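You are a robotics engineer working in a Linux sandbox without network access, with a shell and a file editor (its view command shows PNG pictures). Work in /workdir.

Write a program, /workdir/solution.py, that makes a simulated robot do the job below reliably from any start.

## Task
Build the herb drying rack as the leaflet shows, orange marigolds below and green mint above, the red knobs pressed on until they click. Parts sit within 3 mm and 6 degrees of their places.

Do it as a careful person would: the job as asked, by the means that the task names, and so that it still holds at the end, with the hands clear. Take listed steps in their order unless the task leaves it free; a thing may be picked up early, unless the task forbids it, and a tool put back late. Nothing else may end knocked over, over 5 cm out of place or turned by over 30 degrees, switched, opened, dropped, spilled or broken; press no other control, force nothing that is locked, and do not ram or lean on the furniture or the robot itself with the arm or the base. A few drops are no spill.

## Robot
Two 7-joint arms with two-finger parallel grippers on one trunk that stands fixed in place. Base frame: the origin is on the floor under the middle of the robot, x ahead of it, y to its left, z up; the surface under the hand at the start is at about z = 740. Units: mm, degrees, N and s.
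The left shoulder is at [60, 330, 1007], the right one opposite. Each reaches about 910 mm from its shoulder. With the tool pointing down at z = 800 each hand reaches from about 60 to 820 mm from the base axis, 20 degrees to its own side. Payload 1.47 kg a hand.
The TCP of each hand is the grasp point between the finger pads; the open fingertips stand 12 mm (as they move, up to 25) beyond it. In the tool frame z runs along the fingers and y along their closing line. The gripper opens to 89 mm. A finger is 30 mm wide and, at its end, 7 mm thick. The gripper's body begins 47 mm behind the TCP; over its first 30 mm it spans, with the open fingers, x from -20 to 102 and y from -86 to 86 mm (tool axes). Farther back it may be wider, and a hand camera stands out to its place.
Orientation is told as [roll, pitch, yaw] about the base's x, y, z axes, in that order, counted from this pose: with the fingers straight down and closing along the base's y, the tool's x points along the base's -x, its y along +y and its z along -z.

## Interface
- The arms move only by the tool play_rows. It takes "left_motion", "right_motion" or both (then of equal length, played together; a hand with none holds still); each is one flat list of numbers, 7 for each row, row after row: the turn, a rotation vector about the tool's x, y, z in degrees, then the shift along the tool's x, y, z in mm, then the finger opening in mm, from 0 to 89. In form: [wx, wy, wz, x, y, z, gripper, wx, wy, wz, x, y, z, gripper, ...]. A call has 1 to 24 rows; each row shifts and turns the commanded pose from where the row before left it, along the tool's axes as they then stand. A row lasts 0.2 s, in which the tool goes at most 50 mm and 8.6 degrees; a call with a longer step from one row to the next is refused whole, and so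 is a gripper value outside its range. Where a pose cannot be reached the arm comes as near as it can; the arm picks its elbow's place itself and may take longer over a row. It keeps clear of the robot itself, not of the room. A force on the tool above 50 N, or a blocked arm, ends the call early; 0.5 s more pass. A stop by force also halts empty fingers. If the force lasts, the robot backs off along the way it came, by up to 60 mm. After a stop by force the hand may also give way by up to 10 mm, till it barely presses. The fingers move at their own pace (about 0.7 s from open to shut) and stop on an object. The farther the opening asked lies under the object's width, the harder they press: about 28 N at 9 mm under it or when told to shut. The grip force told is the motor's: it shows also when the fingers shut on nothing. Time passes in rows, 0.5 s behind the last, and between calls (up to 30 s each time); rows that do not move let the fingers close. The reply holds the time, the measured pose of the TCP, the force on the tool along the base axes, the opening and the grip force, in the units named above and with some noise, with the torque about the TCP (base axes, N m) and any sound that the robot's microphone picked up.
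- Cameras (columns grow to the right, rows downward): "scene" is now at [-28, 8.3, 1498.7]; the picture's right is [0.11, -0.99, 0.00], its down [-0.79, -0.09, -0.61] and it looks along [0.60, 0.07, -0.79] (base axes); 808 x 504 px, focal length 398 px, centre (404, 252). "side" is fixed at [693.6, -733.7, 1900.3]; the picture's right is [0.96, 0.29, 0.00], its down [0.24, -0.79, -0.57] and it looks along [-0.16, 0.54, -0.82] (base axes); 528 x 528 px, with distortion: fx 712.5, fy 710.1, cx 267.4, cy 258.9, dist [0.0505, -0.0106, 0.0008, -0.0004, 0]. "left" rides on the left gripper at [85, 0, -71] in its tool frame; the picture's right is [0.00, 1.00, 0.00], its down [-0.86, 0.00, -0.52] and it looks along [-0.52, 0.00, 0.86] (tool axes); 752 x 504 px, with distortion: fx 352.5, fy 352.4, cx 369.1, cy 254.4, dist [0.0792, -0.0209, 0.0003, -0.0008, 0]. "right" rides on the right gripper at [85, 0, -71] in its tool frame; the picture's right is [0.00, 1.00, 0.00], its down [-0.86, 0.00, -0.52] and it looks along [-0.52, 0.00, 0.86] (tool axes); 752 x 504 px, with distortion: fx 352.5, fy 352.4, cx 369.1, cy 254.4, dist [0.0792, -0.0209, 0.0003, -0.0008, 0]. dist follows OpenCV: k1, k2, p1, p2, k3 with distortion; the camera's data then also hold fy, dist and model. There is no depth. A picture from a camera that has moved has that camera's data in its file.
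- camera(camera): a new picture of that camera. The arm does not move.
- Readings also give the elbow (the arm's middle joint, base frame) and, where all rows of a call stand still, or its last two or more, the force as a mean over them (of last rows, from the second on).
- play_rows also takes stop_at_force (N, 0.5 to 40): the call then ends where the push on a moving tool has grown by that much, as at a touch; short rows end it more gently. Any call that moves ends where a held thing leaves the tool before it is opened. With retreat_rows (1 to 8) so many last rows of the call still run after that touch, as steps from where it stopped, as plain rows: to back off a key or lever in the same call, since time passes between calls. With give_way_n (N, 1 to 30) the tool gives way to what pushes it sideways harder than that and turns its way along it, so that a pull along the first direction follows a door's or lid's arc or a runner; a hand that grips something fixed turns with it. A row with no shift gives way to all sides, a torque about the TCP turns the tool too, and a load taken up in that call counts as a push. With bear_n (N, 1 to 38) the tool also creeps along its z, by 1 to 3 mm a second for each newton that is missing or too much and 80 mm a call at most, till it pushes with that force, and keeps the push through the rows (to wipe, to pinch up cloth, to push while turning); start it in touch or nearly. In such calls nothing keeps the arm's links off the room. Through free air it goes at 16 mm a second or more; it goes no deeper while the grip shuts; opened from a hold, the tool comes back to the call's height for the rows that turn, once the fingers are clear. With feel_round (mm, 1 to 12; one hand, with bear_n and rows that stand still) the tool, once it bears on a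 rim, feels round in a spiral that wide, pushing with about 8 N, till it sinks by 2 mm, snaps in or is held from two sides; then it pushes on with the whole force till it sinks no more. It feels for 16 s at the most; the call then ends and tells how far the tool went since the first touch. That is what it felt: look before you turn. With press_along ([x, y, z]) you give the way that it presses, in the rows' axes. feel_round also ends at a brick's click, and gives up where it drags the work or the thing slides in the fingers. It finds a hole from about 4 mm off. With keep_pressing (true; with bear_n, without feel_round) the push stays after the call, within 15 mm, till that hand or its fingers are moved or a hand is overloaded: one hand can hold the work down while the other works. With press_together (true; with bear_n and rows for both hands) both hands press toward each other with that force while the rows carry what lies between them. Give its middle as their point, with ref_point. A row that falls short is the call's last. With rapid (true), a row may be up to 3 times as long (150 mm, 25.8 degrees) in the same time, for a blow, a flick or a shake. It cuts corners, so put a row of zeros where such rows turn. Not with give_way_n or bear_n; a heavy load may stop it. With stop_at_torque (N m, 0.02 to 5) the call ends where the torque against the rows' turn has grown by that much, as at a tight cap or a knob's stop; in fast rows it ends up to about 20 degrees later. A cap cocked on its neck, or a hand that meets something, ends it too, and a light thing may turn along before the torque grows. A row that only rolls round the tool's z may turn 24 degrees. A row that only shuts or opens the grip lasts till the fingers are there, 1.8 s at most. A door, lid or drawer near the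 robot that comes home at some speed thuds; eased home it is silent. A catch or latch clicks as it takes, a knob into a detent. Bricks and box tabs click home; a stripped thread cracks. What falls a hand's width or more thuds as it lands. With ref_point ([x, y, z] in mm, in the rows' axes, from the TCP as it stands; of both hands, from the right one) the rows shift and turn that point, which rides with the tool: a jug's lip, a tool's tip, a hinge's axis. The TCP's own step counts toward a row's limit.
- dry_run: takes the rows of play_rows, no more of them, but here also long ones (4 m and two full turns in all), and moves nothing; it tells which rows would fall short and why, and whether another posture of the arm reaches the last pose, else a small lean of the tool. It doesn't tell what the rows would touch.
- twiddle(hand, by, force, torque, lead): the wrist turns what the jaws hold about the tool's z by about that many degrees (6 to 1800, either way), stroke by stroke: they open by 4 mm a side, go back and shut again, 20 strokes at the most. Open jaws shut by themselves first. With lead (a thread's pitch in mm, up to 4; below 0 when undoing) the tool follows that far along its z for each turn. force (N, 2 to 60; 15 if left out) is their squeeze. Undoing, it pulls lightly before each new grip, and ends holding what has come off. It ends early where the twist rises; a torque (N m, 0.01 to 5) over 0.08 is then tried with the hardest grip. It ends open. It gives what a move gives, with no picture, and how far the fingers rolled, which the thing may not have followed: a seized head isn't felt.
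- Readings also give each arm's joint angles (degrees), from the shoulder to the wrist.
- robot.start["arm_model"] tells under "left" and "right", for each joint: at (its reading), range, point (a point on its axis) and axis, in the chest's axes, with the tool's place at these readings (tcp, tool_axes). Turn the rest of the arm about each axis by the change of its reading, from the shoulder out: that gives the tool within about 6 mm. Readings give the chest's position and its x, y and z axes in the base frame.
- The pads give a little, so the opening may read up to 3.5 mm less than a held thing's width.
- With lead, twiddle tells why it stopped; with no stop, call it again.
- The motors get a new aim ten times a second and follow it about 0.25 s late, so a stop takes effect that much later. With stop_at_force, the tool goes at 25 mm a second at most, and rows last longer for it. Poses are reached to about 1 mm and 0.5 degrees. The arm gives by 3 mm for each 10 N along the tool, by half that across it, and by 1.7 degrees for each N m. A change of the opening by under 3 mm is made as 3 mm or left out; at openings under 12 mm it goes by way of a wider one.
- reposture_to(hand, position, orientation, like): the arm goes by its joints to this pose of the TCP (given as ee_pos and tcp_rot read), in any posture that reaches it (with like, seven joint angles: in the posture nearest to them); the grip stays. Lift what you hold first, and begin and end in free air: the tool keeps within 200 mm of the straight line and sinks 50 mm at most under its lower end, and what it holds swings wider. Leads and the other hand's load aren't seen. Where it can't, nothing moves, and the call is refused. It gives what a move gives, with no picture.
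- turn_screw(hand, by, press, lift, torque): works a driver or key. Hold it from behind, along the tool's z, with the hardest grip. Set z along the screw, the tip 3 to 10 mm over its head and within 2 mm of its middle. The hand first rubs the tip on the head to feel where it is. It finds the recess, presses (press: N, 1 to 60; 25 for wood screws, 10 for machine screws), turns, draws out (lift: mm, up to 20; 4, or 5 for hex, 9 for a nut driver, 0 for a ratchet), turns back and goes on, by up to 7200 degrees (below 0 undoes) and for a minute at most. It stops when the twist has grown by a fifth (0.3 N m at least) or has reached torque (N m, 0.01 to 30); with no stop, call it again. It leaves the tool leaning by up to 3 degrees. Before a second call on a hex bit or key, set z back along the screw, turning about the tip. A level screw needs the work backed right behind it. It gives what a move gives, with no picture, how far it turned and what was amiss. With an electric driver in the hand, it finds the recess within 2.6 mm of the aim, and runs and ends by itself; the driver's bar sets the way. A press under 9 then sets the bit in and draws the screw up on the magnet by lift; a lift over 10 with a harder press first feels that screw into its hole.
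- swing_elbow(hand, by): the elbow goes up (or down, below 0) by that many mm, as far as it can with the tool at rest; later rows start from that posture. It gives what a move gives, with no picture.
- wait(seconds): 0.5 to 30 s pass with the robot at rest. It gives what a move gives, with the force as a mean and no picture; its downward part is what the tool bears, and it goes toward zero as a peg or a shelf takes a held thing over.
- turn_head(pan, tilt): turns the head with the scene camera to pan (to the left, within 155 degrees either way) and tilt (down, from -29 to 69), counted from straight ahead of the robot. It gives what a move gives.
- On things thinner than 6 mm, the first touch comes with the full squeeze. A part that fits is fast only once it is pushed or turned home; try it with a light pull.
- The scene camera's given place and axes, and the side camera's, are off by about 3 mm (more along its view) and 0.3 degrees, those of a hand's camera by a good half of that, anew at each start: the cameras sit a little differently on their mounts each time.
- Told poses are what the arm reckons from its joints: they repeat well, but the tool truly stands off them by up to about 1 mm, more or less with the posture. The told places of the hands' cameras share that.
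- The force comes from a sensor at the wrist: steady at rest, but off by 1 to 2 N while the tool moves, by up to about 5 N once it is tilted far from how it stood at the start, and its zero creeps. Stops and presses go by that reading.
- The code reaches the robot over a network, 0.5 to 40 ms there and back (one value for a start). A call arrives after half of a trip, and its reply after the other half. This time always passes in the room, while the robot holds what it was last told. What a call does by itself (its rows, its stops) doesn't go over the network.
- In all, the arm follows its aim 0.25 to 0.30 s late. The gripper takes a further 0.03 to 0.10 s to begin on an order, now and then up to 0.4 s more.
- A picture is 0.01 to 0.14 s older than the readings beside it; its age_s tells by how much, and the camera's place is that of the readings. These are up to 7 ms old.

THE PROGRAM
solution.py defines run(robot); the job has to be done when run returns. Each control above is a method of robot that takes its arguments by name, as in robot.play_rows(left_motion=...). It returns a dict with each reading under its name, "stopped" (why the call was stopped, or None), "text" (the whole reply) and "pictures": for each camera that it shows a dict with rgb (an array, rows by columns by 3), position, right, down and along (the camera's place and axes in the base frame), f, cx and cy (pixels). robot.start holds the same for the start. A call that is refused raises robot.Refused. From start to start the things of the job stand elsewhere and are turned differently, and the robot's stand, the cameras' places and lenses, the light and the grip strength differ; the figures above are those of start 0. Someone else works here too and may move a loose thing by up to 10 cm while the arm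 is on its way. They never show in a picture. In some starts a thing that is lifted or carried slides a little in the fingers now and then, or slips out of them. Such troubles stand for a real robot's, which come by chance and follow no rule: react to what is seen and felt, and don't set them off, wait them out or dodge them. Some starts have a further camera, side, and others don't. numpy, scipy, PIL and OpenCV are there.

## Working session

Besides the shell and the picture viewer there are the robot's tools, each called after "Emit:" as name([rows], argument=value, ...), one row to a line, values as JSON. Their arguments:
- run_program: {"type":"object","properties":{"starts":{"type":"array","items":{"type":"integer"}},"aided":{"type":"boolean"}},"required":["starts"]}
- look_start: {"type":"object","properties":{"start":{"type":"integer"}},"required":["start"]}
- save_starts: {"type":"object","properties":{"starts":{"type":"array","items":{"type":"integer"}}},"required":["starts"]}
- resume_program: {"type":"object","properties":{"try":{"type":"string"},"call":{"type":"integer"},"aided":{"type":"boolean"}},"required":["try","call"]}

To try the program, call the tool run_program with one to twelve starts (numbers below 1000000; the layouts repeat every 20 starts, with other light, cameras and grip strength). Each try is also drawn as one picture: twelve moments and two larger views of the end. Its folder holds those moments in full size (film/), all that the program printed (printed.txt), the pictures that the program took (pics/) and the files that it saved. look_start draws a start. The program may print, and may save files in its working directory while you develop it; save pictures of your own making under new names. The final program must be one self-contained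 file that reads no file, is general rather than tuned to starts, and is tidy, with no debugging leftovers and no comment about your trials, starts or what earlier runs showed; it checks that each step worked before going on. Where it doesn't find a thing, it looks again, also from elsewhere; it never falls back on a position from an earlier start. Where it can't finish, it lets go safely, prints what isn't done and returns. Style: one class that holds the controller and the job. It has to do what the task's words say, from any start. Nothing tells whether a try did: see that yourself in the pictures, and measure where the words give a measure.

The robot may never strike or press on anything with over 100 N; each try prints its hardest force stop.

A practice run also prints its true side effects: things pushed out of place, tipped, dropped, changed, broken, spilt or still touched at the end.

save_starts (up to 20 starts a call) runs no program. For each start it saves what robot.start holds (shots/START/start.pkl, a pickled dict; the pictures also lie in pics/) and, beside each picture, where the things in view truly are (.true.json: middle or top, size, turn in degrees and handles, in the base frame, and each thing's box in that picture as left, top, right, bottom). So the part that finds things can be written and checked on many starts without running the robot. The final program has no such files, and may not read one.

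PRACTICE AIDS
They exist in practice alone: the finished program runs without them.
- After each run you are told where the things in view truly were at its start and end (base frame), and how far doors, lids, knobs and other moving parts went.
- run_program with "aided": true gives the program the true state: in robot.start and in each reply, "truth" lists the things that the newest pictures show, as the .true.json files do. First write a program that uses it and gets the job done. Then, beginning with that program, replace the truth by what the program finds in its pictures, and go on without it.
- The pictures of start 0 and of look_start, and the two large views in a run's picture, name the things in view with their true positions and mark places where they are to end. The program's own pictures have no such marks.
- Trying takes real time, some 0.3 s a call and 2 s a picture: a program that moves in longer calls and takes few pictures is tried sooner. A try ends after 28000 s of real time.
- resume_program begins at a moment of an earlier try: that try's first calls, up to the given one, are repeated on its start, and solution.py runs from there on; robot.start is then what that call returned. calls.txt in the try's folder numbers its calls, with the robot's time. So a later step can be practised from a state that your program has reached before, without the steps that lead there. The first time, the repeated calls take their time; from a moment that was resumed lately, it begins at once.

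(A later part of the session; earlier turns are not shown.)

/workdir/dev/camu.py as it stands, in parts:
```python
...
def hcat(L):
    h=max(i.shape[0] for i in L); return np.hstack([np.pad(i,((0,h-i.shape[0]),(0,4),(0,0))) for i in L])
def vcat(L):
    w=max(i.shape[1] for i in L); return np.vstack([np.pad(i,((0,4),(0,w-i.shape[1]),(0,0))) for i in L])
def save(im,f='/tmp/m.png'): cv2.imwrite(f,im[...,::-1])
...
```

View /tmp/m.png

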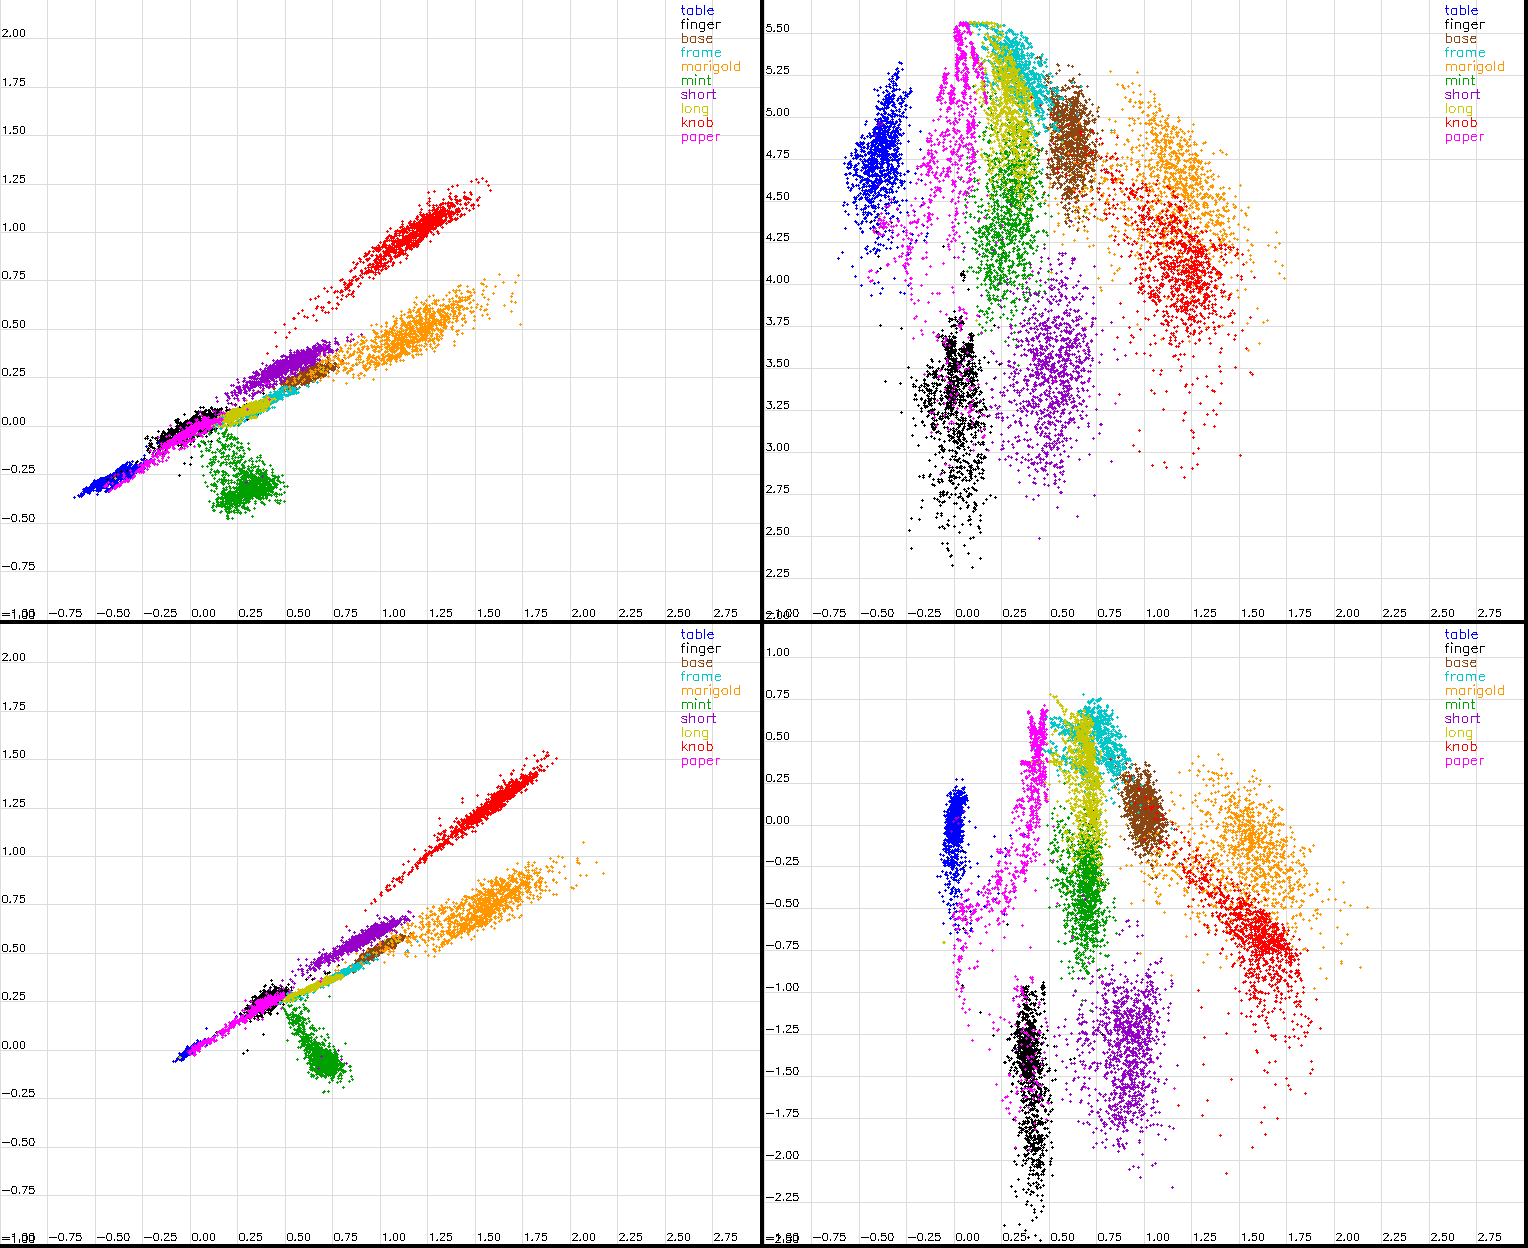

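View /tmp/m2.png

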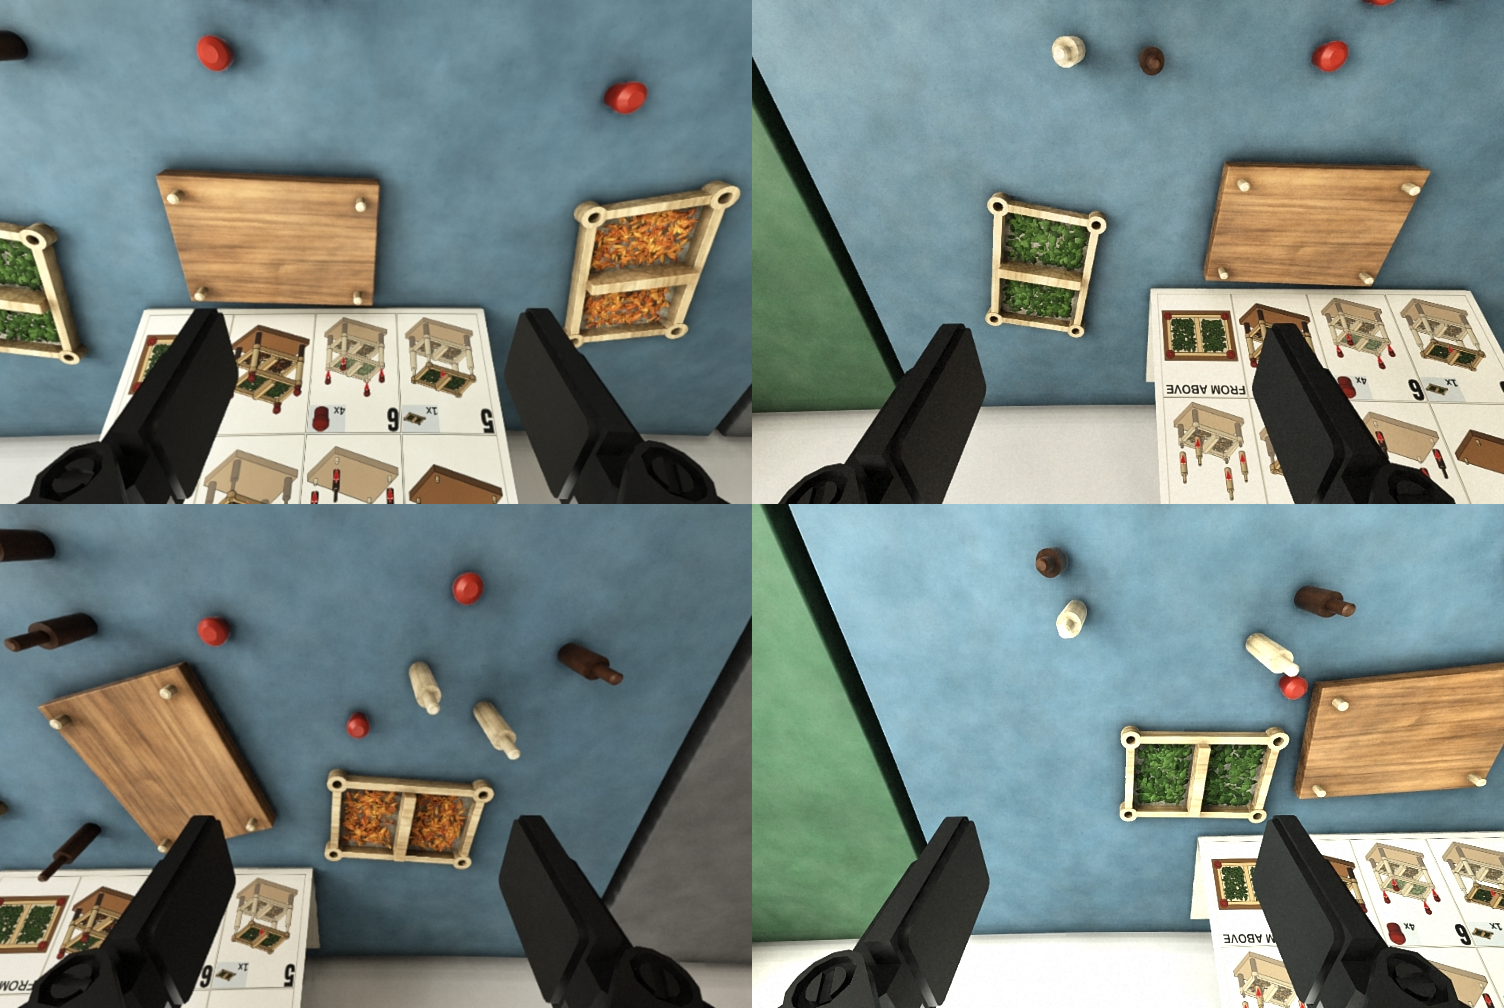

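```bash
cd /workdir && cat > src/a_geom.py <<'E'
"""Builds the herb drying rack: short posts, marigold screen, long posts, mint screen, knobs.

Lengths are in mm, angles in degrees, forces in N. A pose is a 4 x 4 matrix.
A part's own frame has its origin in the middle of its foot, with z up.
The parts are found and measured with the hand cameras, by matching models of them to the pictures.
"""
from itertools import product
from types import SimpleNamespace

import cv2
import numpy as np
from scipy.optimize import least_squares, linear_sum_assignment
from scipy.spatial import Delaunay
from scipy.spatial.transform import Rotation

UP = np.array([0.0, 0.0, 1.0])
TABLE = 740.0
UNKNOWN, BLUE, PALE, BROWN, DARK, RED, ORANGE, GREEN, WHITE = range(9)

# ---------------------------------------------------------------- poses


def rotation(vectors):
    return Rotation.from_rotvec(np.asarray(vectors, float), degrees=True).as_matrix()


def rotation_vector(turn):
    return Rotation.from_matrix(turn).as_rotvec(degrees=True)


def pose(position=(0, 0, 0), turn=np.eye(3)):
    """One pose, or a stack of them if the arguments are stacks."""
    position = np.asarray(position, float)
    matrix = np.tile(np.eye(4), np.broadcast_shapes(position.shape[:-1], turn.shape[:-2]) + (1, 1))
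    matrix[..., :3, 3], matrix[..., :3, :3] = position, turn
    return matrix


def spins(angles):
    """Poses that are turned about z by these angles."""
    return pose(turn=rotation(np.multiply.outer(angles, UP)))


def raised(matrix, height):
    return pose(UP * height) @ matrix


def inverse(matrix):
    return np.linalg.inv(matrix)


def apply(matrix, points):
    return np.asarray(points, float) @ matrix[:3, :3].T + matrix[:3, 3]


def norm(vectors):
    return np.linalg.norm(vectors, axis=-1)


def unit(vectors):
    return vectors / np.maximum(norm(vectors), 1e-9)[..., None]


def heading(vectors):
    return np.degrees(np.arctan2(vectors[..., 1], vectors[..., 0]))


def slant(vectors):
    """The angle of unit vectors from straight up."""
    return np.degrees(np.arccos(np.clip(vectors[..., 2], -1, 1)))


def wrap(angle, period=360.0):
    return (angle + period / 2) % period - period / 2


def grid(*axes):
    return np.array(list(product(*axes)), float)


def ring(radius, height, count):
    angles = np.arange(count) * 2 * np.pi / count
    return np.c_[radius * np.cos(angles), radius * np.sin(angles), np.full(count, height)]

# ---------------------------------------------------------------- shapes
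# A shape is a list of solids. Each solid knows the colours that it may show and points on its skin.


def block(x, y, z, colours=(), spacing=8.0):
    """A box between the limits x, y and z."""
    low, high = np.sort(np.array([x, y, z], float)).T
    points = grid(*(np.linspace(a, b, int((b - a) / spacing) + 2) for a, b in zip(low, high)))
    skin = points[((points == low) | (points == high)).any(axis=1)]
    return SimpleNamespace(profile=None, low=low, high=high, colours=colours, skin=skin)


def turned(profile, colours=(), x=0.0, y=0.0, bore=0.0):
    """A solid of revolution from its (radius, height) profile; bore is the radius of a hole in its top."""
    profile, centre = np.array(profile, float), np.array([x, y, 0.0])
    skin = np.vstack([ring(radius, z, max(10, int(radius * 0.7))) for a, b in zip(profile, profile[1:])
                      for radius, z in np.linspace(a, b, int(norm(b - a) / 8) + 2)])
    return SimpleNamespace(profile=profile, centre=centre, bore=bore, colours=colours, skin=skin + centre)


def post(body, height, colours):
    return [turned([(10.5, 0), (10.5, body), (5, body), (5, height - 1.8), (3.2, height)], colours)]


def screen(herb):
    wood = (PALE, BROWN, DARK, WHITE)
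    return ([block((-88, 88), (-58, 58), (0, 4), (herb, BROWN)), block((-7, 7), (-53, 53), (0, 26), wood)]
            + [turned([(12, 0), (12, 16)], wood, x, y, bore=6.0) for x, y in CORNERS]
            + [block((-88, 88), (y - 5, y + 5), (0, 15.5), wood) for y in (-58, 58)]
            + [block((x - 5, x + 5), (-58, 58), (0, 15.5), wood) for x in (-88, 88)])


def fingers(opening):
    """The fingers in the tool's frame; they swing forward as they shut."""
    tip, gap = np.sqrt(55 ** 2 - (opening / 2 - 9) ** 2) - 30, opening / 2
    return [block((-15.5, 15.5), (side * gap, side * (gap + thickness)), (tip - back, tip - front), spacing=5.0)
            for side in (-1, 1) for thickness, front, back in ((7.5, 0, 12), (15, 12, 62))]


def gripper(opening):
    """Fingers, knuckles, body, camera and wrist in the tool's frame."""
    span = 58 + opening / 3
    return fingers(opening) + [
        block((-15, 15), (-opening / 2 - 30, opening / 2 + 30), (-47, -25)),
        block((-15, 15), (-span, span), (-85, -42)),
        block((-24, 24), (-54, 54), (-62, -47)), block((-37, 37), (-54, 54), (-155, -62)),
        block((-57, -37), (-30, 30), (-123, -85)),
        block((76, 111), (-18, 18), (-104, -67)), block((37, 90), (-10, 10), (-135, -95)),
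        turned([(40, -190), (40, -155)]), turned([(50, -290), (50, -190)])]


CORNERS = np.array([(88.0, 58.0), (-88.0, 58.0), (-88.0, -58.0), (88.0, -58.0)])
ROUND = ("short", "long", "knob")
SHAPES = {
    "leaflet": [block((6 * step - 96, 96 - 6 * step), (-210, 210), (16.6 * step, 16.6 * step + 16.6), range(9), 30.0)
                for step in range(16)],
    "base": [block((-106, 106), (-76, 76), (0, 22), (BROWN,))]
    + [turned([(5, 22), (5, 35.2), (3.2, 37)], (PALE, WHITE), x, y) for x, y in CORNERS],
    "marigold": screen(ORANGE),
    "mint": screen(GREEN),
    "knob": [turned([(10, 0), (10, 13), (12, 15), (12, 23), (6, 28)], (RED, DARK))],
    "short": post(50, 81, (DARK, BROWN)),
    "long": post(70, 98, (PALE, WHITE, BROWN)),
}


def skin(shape):
    return np.vstack([solid.skin for solid in shape])


def height(kind):
    return skin(SHAPES[kind])[:, 2].max()


def body(shape, place):
    """A shape at a pose."""
    return SimpleNamespace(shape=shape, pose=place)


def hidden(thing, points, eye, margin=-0.15):
    """Which points does the thing, grown by the margin, hide from the eye?"""
    points, eye = apply(inverse(thing.pose), points), apply(inverse(thing.pose), eye)
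    ray = np.where(np.abs(eye - points) < 1e-6, 1e-6, eye - points)
    covered = np.zeros(len(points), bool)
    for solid in thing.shape:
        if solid.profile is None:
            a, b = (solid.low - margin - points) / ray, (solid.high + margin - points) / ray
            covered |= np.maximum(np.minimum(a, b).max(1), 0) < np.minimum(np.maximum(a, b).min(1), 1)
            continue
        start = points - solid.centre
        for (r0, z0), (r1, z1) in zip(solid.profile, solid.profile[1:]):
            if z1 == z0:
                continue
            a, b = (z0 - margin - start[:, 2]) / ray[:, 2], (z1 + margin - start[:, 2]) / ray[:, 2]
            enter, leave = np.maximum(np.minimum(a, b), 0), np.minimum(np.maximum(a, b), 1)
            slope = (r1 - r0) / (z1 - z0)
            radius, growth = r0 + margin + slope * (start[:, 2] - z0), slope * ray[:, 2]
            qa = (ray[:, :2] ** 2).sum(1) - growth ** 2
            qb = (ray[:, :2] * start[:, :2]).sum(1) - radius * growth
            qc = (start[:, :2] ** 2).sum(1) - radius ** 2
            nearest = np.clip(-qb / np.maximum(qa, 1e-9), enter, leave)
            inside = np.min([qa * t * t + 2 * qb * t + qc for t in (enter, nearest, leave)], axis=0) < 0
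            covered |= inside & (enter < leave)
    return covered


def clearance(things, points, enough=25.0):
    """The least distance of the points from the things, as far as it is under enough."""
    least = enough
    for thing in things:
        local, extent = apply(inverse(thing.pose), points), skin(thing.shape)
        local = local[((local > extent.min(0) - least) & (local < extent.max(0) + least)).all(axis=1)]
        for solid in thing.shape if len(local) else ():
            if solid.profile is None:
                gaps = [np.maximum(solid.low - local, local - solid.high)]
            else:
                radial, z = norm((local - solid.centre)[:, :2]), local[:, 2]
                gaps = [np.c_[radial - max(r0, r1), np.maximum(z0 - z, z - z1)]
                        for (r0, z0), (r1, z1) in zip(solid.profile, solid.profile[1:]) if z1 > z0]
            least = min(least, *((norm(np.maximum(gap, 0)) + np.minimum(gap.max(1), 0)).min() for gap in gaps))
    return least


def support(things, points):
    """The height of the table, the base or a screen's floor under each point."""
    level = np.full(len(points), TABLE)
    for thing in things:
        floor = thing.shape[0]
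        if floor.profile is None:
            local = apply(inverse(thing.pose), points)
            over = (np.abs(local[:, :2]) < floor.high[:2]).all(axis=1)
            level[over] = np.maximum(level[over], thing.pose[2, 3] + floor.high[2])
    return level


def outline(thing, eye, spacing=2.0):
    """Points and tangents along the edges of a thing that face the eye."""
    eye = apply(inverse(thing.pose), eye)
    points, tangents = [], []

    def line(a, b, step):
        count = max(1, int(norm(b - a) / step))
        points.append(a + np.outer((np.arange(count) + 0.5) / count, b - a))
        tangents.append(np.tile(unit(b - a), (count, 1)))

    def circle(centre, radius, faces=None):
        radial = ring(1.0, 0.0, max(12, int(3 * np.pi * radius / spacing)))
        rim, keep = centre + radius * radial, np.ones(len(radial), bool)
        if faces is not None:
            below, above = (((eye - rim) * (radial * out + UP * up)).sum(1) > 0 for out, up in faces)
            keep = below != above
        points.append(rim[keep])
        tangents.append(np.cross(UP, radial)[keep])

    for solid in thing.shape:
        if solid.profile is None:
            (x0, y0, _), (x1, y1, z1) = solid.low, solid.high
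            top = np.array([(x0, y0, z1), (x1, y0, z1), (x1, y1, z1), (x0, y1, z1)])
            for a, b in zip(top, np.roll(top, 1, 0)):
                line(a, b, spacing * 3)
            continue
        profile, local = solid.profile, eye - solid.centre
        closed = np.vstack([(0, profile[0, 1]), profile, (0, profile[-1, 1])])
        faces = np.diff(closed, axis=0)[:, ::-1] * (1, -1)
        for (radius, z), below, above in zip(profile, faces, faces[1:]):
            if below[0] * above[1] > below[1] * above[0]:
                whole = solid.bore and z == profile[-1, 1]
                circle(solid.centre + UP * z, radius, None if whole else (below, above))
        if solid.bore:
            circle(solid.centre + UP * profile[-1, 1], solid.bore)
        for (r0, z0), (r1, z1) in zip(profile, profile[1:]):
            if z1 - z0 < 3:
                continue
            cosine = (r0 + (r1 - r0) / (z1 - z0) * (local[2] - z0)) / max(norm(local[:2]), 1e-6)
            for side in (-1, 1) if abs(cosine) < 1 else ():
                angle = np.arctan2(local[1], local[0]) + side * np.arccos(cosine)
                radial = np.array([np.cos(angle), np.sin(angle), 0])
                line(solid.centre + radial * r0 + UP * z0, solid.centre + radial * r1 + UP * z1, spacing)
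    return apply(thing.pose, np.vstack(points)), np.vstack(tangents) @ thing.pose[:3, :3].T

E
cat > src/b_vision.py <<'E'
# ---------------------------------------------------------------- pictures


def classify(rgb):
    """Each pixel's colour, judged against the table's blue so that the light and the camera's cast drop out."""
    logs = np.log(rgb + 6)
    blueness = np.where((logs[..., 2] - logs[..., 1] > -0.08) & (rgb[..., 1] > 40), logs[..., 2] - logs[..., 0], -9)
    table = blueness >= np.percentile(blueness, 95) - 0.13
    red, green, blue = np.moveaxis(logs - np.median(logs[table], axis=0), 2, 0)
    warmth = red - blue
    blush = red - green - 0.52 * warmth
    rules = [((warmth < 0.17) & (np.abs(blush) < 0.12), BLUE), (blush < -0.17, GREEN),
             ((blush > 0.23) & (warmth > 0.8), RED), ((green < -0.65) & (warmth > 0.58) & (blush > 0.03), DARK),
             (green < -0.9, UNKNOWN), (warmth > 1.2, ORANGE), (warmth > 0.87, BROWN), (warmth > 0.53, PALE),
             ((warmth > 0.28) & (green > 0.1), WHITE)]
    colours = np.select(*zip(*rules), UNKNOWN).astype(np.uint8)
    colours[[0, -1]], colours[:, [0, -1]] = UNKNOWN, UNKNOWN
    return colours


def make_view(picture, tool, opening):
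    rgb = cv2.GaussianBlur(picture["rgb"].astype(np.float32), (0, 0), 0.7)
    return SimpleNamespace(
        rgb=rgb, colours=classify(rgb), fingers=body(fingers(opening), tool), eye=np.array(picture["position"]),
        axes=np.array([picture["right"], picture["down"], picture["along"]]),
        focal=np.array([picture["f"], picture.get("fy", picture["f"])]),
        centre=np.array([picture["cx"], picture["cy"]]), lens=picture.get("dist", [0.0] * 5))


def project(view, points):
    """The pixels of points; those outside the field of view land outside the picture."""
    local = (points - view.eye) @ view.axes.T
    x, y = np.moveaxis(local[..., :2] / np.maximum(local[..., 2:], 1.0), -1, 0)
    k1, k2, p1, p2, k3 = view.lens
    x, y = np.clip(x, -9, 9), np.clip(y, -9, 9)
    r2 = np.minimum(x * x + y * y, 2.5)
    scale = 1 + r2 * (k1 + r2 * (k2 + r2 * k3))
    return np.stack([x * scale + 2 * p1 * x * y + p2 * (r2 + 2 * x * x),
                     y * scale + 2 * p2 * x * y + p1 * (r2 + 2 * y * y)], axis=-1) * view.focal + view.centre


def colours_at(view, points):
    pixels = np.clip(np.rint(project(view, points)).astype(int), 0, np.array(view.colours.shape[::-1]) - 1)
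    return view.colours[pixels[..., 1], pixels[..., 0]]


def without(view, things):
    """The view with all pixels that the fingers or these things account for set to UNKNOWN."""
    colours = view.colours.copy()
    for thing in [view.fingers, *things]:
        masks = {}
        for solid in thing.shape:
            points = apply(thing.pose, solid.skin)
            points = points[(points - view.eye) @ view.axes[2] > 20]
            if len(points):
                hull = cv2.convexHull(project(view, points).astype(np.int32))
                mask = masks.setdefault(solid.colours or range(9), np.zeros_like(colours))
                cv2.fillConvexPoly(mask, hull, 1)
                cv2.polylines(mask, [hull], True, 1, 5)
        for own, mask in masks.items():
            colours[mask > 0] *= ~np.isin(colours[mask > 0], own)
    return SimpleNamespace(**{**vars(view), "colours": colours})

# ---------------------------------------------------------------- finding things by their colours
# A pattern lists points of a thing, with what each colour that is seen there says for or against the thing.


def showing(colour, *alike):
    votes = np.full(9, -0.5)
    votes[[UNKNOWN, WHITE, BLUE]] = 0, 0, -1
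    votes[list(alike)], votes[colour] = 0.3, 1
    return votes


def pattern(colour, *groups):
    """From the telling colour and groups of (points, votes, weight)."""
    return SimpleNamespace(
        colour=colour, points=np.vstack([points for points, _, _ in groups]), counted=None,
        votes=np.vstack([np.tile(votes * weight / len(points), (len(points), 1)) for points, votes, weight in groups]))


def border(x, y, z):
    along = np.linspace(-1, 1, 9)
    return np.vstack([grid(along * x, (-y, y), (z,)), grid((-x, x), along[1::2] * y, (z,))])


def round_pattern(kind, colour, *alike):
    """The colour must fill the part and end around it; which outer points count depends on the angle of view."""
    radii, heights = SHAPES[kind][0].profile.T
    levels = np.linspace(2.5, heights[-1] - 2.5, 7 if kind != "knob" else 4)
    inner = np.vstack([ring(np.interp(z, heights, radii) - 2.5, z, 4) for z in levels])
    outer = np.vstack([ring(np.interp(z, heights, radii) + 4, z, 4) for z in levels]
                      + [ring(radii[0], -4, 4), ring(0, heights[-1] + 4, 1)])
    found = pattern(colour, (inner, showing(colour, *alike), 1.0), (outer, -np.eye(9)[colour], 1.5))
    part, sights = body(SHAPES[kind], pose()), rotation(np.outer(np.arange(0, 181, 10), (0, 1, 0))) @ UP * 1e4
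    free = [~(hidden(part, outer, sight, 2.5) | hidden(part, outer, -sight, 2.5)) for sight in sights]
    found.counted = np.hstack([np.ones((len(free), len(inner))), free])
    return found


def screen_pattern(herb, *alike):
    frame = np.vstack([border(88, 58, 14), grid((0,), (-40, -20, 0, 20, 40), (24,))])
    return pattern(herb, (frame, showing(PALE, BROWN, WHITE), 0.6),
                   (grid((-65, -45, -25, 25, 45, 65), (-35, -12, 12, 35), (8,)), showing(herb, *alike), 0.4))


def leaflet_points(inset):
    """Points along the lower edges of the leaflet's front, that far inside them."""
    sheet = np.vstack([grid(np.linspace(-200, 200, 17), (inset,)),
                       grid((inset - 210, 210 - inset), np.linspace(10, 70, 7))])
    return np.c_[sheet[:, 1] * 0.342 - 96, sheet[:, 0], sheet[:, 1] * 0.94]


PATTERNS = {
    "leaflet": pattern(WHITE, (leaflet_points(8), showing(WHITE, PALE), 0.6),
                       (leaflet_points(-10), np.eye(9)[BLUE] - np.eye(9)[WHITE], 0.6)),
    "base": pattern(BROWN, (np.vstack([border(102, 72, 22), border(60, 35, 22)]), showing(BROWN, PALE, DARK), 0.7),
                    (np.c_[CORNERS, np.full(4, 32)], showing(PALE, WHITE), 0.15),
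                    (border(114, 84, 22), np.eye(9)[BLUE], 0.25)),
    "marigold": screen_pattern(ORANGE, BROWN),
    "mint": screen_pattern(GREEN),
    "knob": round_pattern("knob", RED, DARK),
    "short": round_pattern("short", DARK, BROWN),
    "long": round_pattern("long", PALE, WHITE),
}


def agreement(views, kind, poses):
    """How well each pose fits, summed over the views: near 1 where the thing is seen, near -1 where it is not."""
    model, total = PATTERNS[kind], np.zeros(len(poses))
    for view in views:
        turns, places, counted = poses[:, :3, :3], poses[:, :3, 3], 1.0
        if kind in ROUND:
            axis = turns[:, :, 2]
            sight = unit(view.eye - places - axis * model.points[:, 2].mean())
            side = unit(np.cross(axis, sight) + 1e-6)
            turns = np.stack([np.cross(side, axis), side, axis], axis=2)
            counted = model.counted[np.rint(np.degrees(np.arccos((axis * sight).sum(1) * 0.9999)) / 10).astype(int)]
        seen = colours_at(view, model.points @ turns.transpose(0, 2, 1) + places[:, None])
        total += (model.votes[np.arange(len(model.points)), seen] * counted).sum(1)
    return total


def nudges(frame, steps):
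    """Small motions, each a turn and a shift along the axes of the frame."""
    return frame @ pose(steps[..., 3:], rotation(steps[..., :3])) @ inverse(frame)


def polish(views, kind, start, frame, spread):
    """The best-agreeing pose near the start, and its agreement; spread is the doubt about the six nudges."""
    random = np.random.default_rng(0)
    mean, width = np.zeros(6), np.ones(6)
    for _ in range(6):
        steps = mean + width * random.standard_normal((300, 6))
        scores = agreement(views, kind, nudges(frame, steps * spread) @ start) - 0.01 * (steps ** 2).sum(1)
        best = steps[np.argsort(-scores)[:20]]
        mean, width = best.mean(0), 0.7 * best.std(0) + 0.2 * width
    found = nudges(frame, mean * spread) @ start
    return found, agreement(views, kind, found[None])[0]


def attitudes(kind):
    """The ways a thing may rest, as (poses about its middle, height of that middle, how likely it is)."""
    if kind == "leaflet":
        return [(spins(np.arange(-30, 31, 3)) @ pose((96, 0, 0)), 0.0, 1.0)]
    if kind not in ROUND:
        return [(spins(np.arange(0, 180, 6)) @ pose(UP * -15), 15.0, 1.0)]
    middle = {"knob": 14.0, "short": 25.0, "long": 35.0}[kind]
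    about = pose(UP * -middle)
    lying = spins(np.arange(0, 360, 15)) @ pose(turn=rotation((0, 84 if kind == "knob" else 90, 0))) @ about
    ways = [(about[None], middle, 1.0), (lying, 11.0, 0.85)]
    return ways + [(pose(turn=rotation((180, 0, 0)))[None] @ about, middle, 0.8)] * (kind == "knob")


def doubt(kind, place, shift):
    """The frame and spread of the nudges for a thing at rest; one that is upright on the table can only slide."""
    frame = pose(apply(place, UP * height(kind) * 0.4))
    if slant(place[:3, 2]) < 4 and abs(place[2, 3] - TABLE) < 3:
        return frame, np.array([0.2, 0.2, 0.1 if kind in ROUND else 0.6 * shift, shift, shift, 0.5])
    turn = 2.0 * shift if kind in ROUND else 0.6 * shift
    return frame, np.array([turn, turn, turn, shift, shift, 0.7 * shift])


def candidates(views, kind, things, level=None):
    """The likeliest poses of a thing, best first, as (agreement, pose); it rests on the things or at a level."""
    step, window = (3.0, 3) if kind in ROUND else (7.0, 9)
    xs, ys = np.arange(120, 1050, step), np.arange(-700, 800, step)
    spots = np.stack([*np.meshgrid(xs, ys), np.zeros((len(ys), len(xs)))], axis=-1).reshape(-1, 3)
    spots[:, 2] = level or (support(things, spots) if kind in ROUND else TABLE)
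    found = []
    for turns, middle, likelihood in attitudes(kind):
        middles = spots + UP * middle
        shown = sum(colours_at(view, middles) == PATTERNS[kind].colour for view in views).astype(np.float32)
        density = cv2.blur(shown.reshape(len(ys), len(xs)), (window, window)).ravel()
        if kind == "leaflet":
            blue = sum(colours_at(view, middles) == BLUE for view in views).astype(np.float32)
            density = np.minimum(density, cv2.blur(blue.reshape(len(ys), len(xs)), (window, window)).ravel())
        seeds = [index for index in np.argsort(-density)[:2500] if density[index] > 0.3]
        if not seeds:
            continue
        poses = pose(middles[seeds])[:, None] @ turns
        scores = np.array([agreement(views, kind, poses[:, turn]) for turn in range(len(turns))]).T
        poses, scores = poses[np.arange(len(seeds)), scores.argmax(1)], scores.max(1)
        for _ in range(5 if kind in ROUND else 2):
            best = scores.argmax()
            if scores[best] < 0.2:
                break
            place, score = polish(views, kind, poses[best], *doubt(kind, poses[best], step))
            found.append((score * likelihood, place))
            scores[norm(middles[seeds] - middles[seeds[best]]) < 6 * step] = -np.inf
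    return sorted(found, key=lambda entry: -entry[0])

# ---------------------------------------------------------------- measuring things by their edges


def nearest_edges(view, points, tangents, reach):
    """For each point of an outline: the nearest strong edge across it, the direction to it and a weight."""
    pixels = project(view, points)
    along = unit(project(view, points + 0.1 * tangents) - pixels)
    across = along[:, ::-1] * (1, -1)
    offsets = np.arange(-reach - 1, reach + 1.01, 0.5)
    lines = pixels[:, None] + offsets[:, None] * across[:, None]
    profile = sum(cv2.remap(view.rgb, (lines + k * along[:, None]).astype(np.float32), None, cv2.INTER_LINEAR,
                            borderMode=cv2.BORDER_REPLICATE) for k in (-1, 0, 1)) / 3
    slope = norm(profile[:, 2:] - profile[:, :-2])
    before, here, after, offsets = slope[:, :-2], slope[:, 1:-1], slope[:, 2:], offsets[2:-2]
    peaks = here * (here >= np.maximum(before, after)) * np.exp(-(offsets / reach) ** 2)
    best = np.arange(len(points)), peaks.argmax(1)
    offset = offsets[best[1]] + 0.25 * (before - after)[best] / np.minimum((before - 2 * here + after)[best], -1e-6)
    return pixels + across * offset[:, None], across, np.minimum(here[best] / 15, 1) * (peaks[best] > 3)


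def fit_edges(view, pieces, others, frame, spread, reaches=(6, 3, 2), focus=None):
    """The motion that lays the pieces' edges on those in the view, and the share of them that then match.

    Edges near the focus point count most."""
    steps, share = np.zeros(6), 0.0
    for reach in reaches:
        motion = nudges(frame, steps * spread)
        moved = [body(piece.shape, motion @ piece.pose) for piece in pieces]
        points, tangents = map(np.vstack, zip(*(outline(piece, view.eye) for piece in moved)))
        pixels = project(view, points)
        seen = ((pixels > 4) & (pixels < np.array(view.colours.shape[::-1]) - 5)).all(axis=1)
        for thing, margin in [(piece, -0.15) for piece in moved] + [(other, 1.0) for other in [view.fingers, *others]]:
            seen[seen] = ~hidden(thing, points[seen], view.eye, margin)
        if seen.sum() < 12:
            return np.eye(4), 0.0
        edges, across, weights = nearest_edges(view, points[seen], tangents[seen], reach)
        points = apply(inverse(motion), points[seen])
        care = np.ones(len(points)) if focus is None else 0.15 + np.exp(-(norm(points - focus) / 35) ** 2)

        def misses(trial):
            return ((project(view, apply(nudges(frame, trial * spread), points)) - edges) * across).sum(1)

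        steps = least_squares(lambda trial: np.r_[care * weights * misses(trial), 0.5 * trial], steps,
                              loss="soft_l1", f_scale=reach / 8, max_nfev=15).x
        share = np.average((np.abs(misses(steps)) < 1.2) & (weights > 0), weights=care)
    return nudges(frame, steps * spread), share

E
cat > dev/t_det.py <<'E'
import sys,time; sys.path[:0]=['dev']
exec(open('src/a_geom.py').read()+open('src/b_vision.py').read())
import camu, pickle, json, glob
R0=np.diag([-1.,1,-1])
def tool(r,h): return pose(r[h+'_ee_pos'],Rotation.from_euler('xyz',r[h+'_tcp_rot'],degrees=True).as_matrix()@R0)
KIND={'drying rack base':'base','marigold screen':'marigold','mint screen':'mint','short post':'short','long post':'long','post knob':'knob','leaflet':'leaflet'}
PAL=np.array([(0,0,0),(60,90,160),(255,255,150),(170,110,50),(150,0,200),(255,0,0),(255,150,0),(0,200,0),(255,255,255)],np.uint8)
if __name__=='__main__':
  ims=[]
  for i in map(int,sys.argv[1:]):
    s=pickle.load(open(f'shots/{i}/start.pkl','rb')); t0=time.time()
    views=[make_view(s['pictures'][h],tool(s,h),89) for h in('left','right')]
    ims.append(camu.hcat([PAL[v.colours] for v in views]))
    T={}
    for f in glob.glob(f'shots/{i}/pics/*.true.json'):
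        for t in json.load(open(f))['things']:
            if t['name'] in KIND: T[(KIND[t['name']],*t['centre'][:2])]=t
    things=[]; out=[]
    for kind in SHAPES:
        for n in range(4 if kind in ROUND else 1):
            c=candidates([without(v,things) for v in views],kind,things)
            if not c or c[0][0]<.55: out.append(f'{kind} MISSING({c[0][0] if c else 0:.2f})'); break
            sc,P=c[0]; things.append(body(SHAPES[kind],P))
            tt=[t for k,t in T.items() if k[0]==kind]
            if not tt: out.append(f'{kind} {sc:.2f} {P[:2,3].round()} {heading(P[:3,0]):.0f}'); continue
            t=min(tt,key=lambda t:norm(np.array(t['centre'][:2])-P[:2,3]))
            out.append(f"{kind} {sc:.2f} e{norm(np.array(t['centre'][:2])-P[:2,3]):.0f}"+(f" y{wrap(heading(P[:3,0])-t['yaw']-90*(kind=='leaflet'),180):.0f}" if kind not in ROUND else '')+(f' SLANT{slant(P[:3,2]):.0f}' if slant(P[:3,2])>4 else ''))
    print(i,f'{time.time()-t0:.0f}s',' | '.join(out))
  camu.save(camu.vcat(ims[:3]))
E
python3 dev/t_det.py 16 10 1 0 2 3 4 5 6 7
```

```text
16 13s leaflet 1.00 e106 y1 | base 1.74 e4 y-0 | marigold 0.91 e4 y3 | mint 1.28 e1 y3 | knob 1.94 e2 | knob 1.00 e3 | knob MISSING(0.23) | short 0.99 e4 | short MISSING(0.23) | long 0.70 e1 | long 0.69 e599 | long 0.77 e685 SLANT88 | long 0.79 e566 SLANT95
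10 11s leaflet 1.70 e7 y1 | base 1.69 e3 y-1 | marigold 0.71 e4 y-5 | mint 1.53 e8 y-0 | knob 1.96 e4 | knob 1.00 e4 | knob MISSING(0.40) | short 1.20 e2 | short 0.72 e3 | short 0.68 e5 | short MISSING(0.00) | long 0.95 e3 | long 0.90 e2 | long 0.70 e4 | long MISSING(0.46)
1 10s leaflet 1.43 e4 y2 | base 1.89 e3 y0 | marigold 1.33 e3 y-1 | mint 0.93 e4 y-5 | knob 2.00 e1 | knob 1.00 e3 | knob 1.00 e2 | knob MISSING(0.00) | short 1.66 e3 | short 1.43 e2 | short 0.97 e1 | short MISSING(0.39) | long 0.97 e3 | long 0.97 e4 | long 0.91 e2 | long MISSING(0.47)
0 14s leaflet 1.59 [880.  58.] -3 | base 1.70 e4 y-0 | marigold 1.64 e7 y-1 | mint 1.07 e5 y1 | knob 2.00 e2 | knob 2.00 e2 | knob 1.00 e0 | knob 1.00 e5 | short 1.70 e2 | short 1.66 e2 | short 1.56 e2 | short 1.33 e2 | long 1.00 e198 | long 1.00 e255 | long 1.00 e3 | long 1.00 e3
2 10s leaflet 1.10 e67 y-1 | base 1.90 e6 y-0 | marigold 0.92 e1 y-4 | mint 0.91 e2 y1 | knob 2.00 e4 | knob 1.77 e5 | knob 1.75 e7 | knob 1.00 e5 | short 1.50 e5 | short 1.25 e3 | short MISSING(0.00) | long 1.00 e3 | long 0.96 e381 SLANT75 | long 0.95 e5 | long 0.95 e3
3 6s leaflet 1.11 e4 y2 | base 1.68 e3 y1 | marigold 0.98 e3 y-5 | mint 1.00 e6 y-0 | knob 1.96 e6 | knob 1.00 e1 | knob MISSING(0.00) | short 1.27 e6 | short MISSING(0.00) | long 1.00 e1 | long 1.00 e5 | long 0.57 e3 | long MISSING(0.46)
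4 10s leaflet 1.76 [877. 131.] -2 | base 1.94 e2 y1 | marigold 0.82 e4 y-4 | mint 1.53 e5 y0 | knob 2.00 e3 | knob 1.00 e2 | knob 1.00 e4 | knob 1.00 e2 | short 1.74 e1 | short 1.50 e1 | short 0.92 e2 | short 0.80 e1 | long 1.00 e2 | long 1.00 e2 | long 1.00 e2 | long 0.96 e2
5 5s leaflet 1.74 e6 y1 | base 1.87 e3 y1 | marigold 0.95 e1 y4 | mint 1.00 e3 y4 | knob 1.14 e3 | knob MISSING(0.00) | short 0.91 e1 | short 0.76 e3 | short MISSING(0.39) | long 1.00 e4 | long 1.00 e3 | long MISSING(0.48)
6 13s leaflet 1.39 [930.  53.] 5 | base 1.69 e6 y-0 | marigold 1.22 e11 y0 | mint 1.69 e8 y1 | knob 2.00 e2 | knob 2.00 e4 | knob 1.00 e5 | knob 1.00 e2 | short 1.64 e3 | short 1.42 e4 | short 1.40 e2 | short 1.39 e3 | long 1.50 e297 | long 1.46 e176 | long 1.36 e2 | long 1.35 e121
7 10s leaflet 1.51 [825. 112.] -0 | base 1.98 e5 y-0 | marigold 0.99 e3 y-2 | mint 1.50 e4 y-1 | knob 2.00 e3 | knob 1.52 e2 | knob 1.00 e4 | knob MISSING(0.40) | short 1.58 e2 | short 1.16 e2 | short 0.82 e1 | short 0.76 e1 | long 1.00 e3 | long 0.97 e3 | long 0.97 e1 | long 0.90 e2
```

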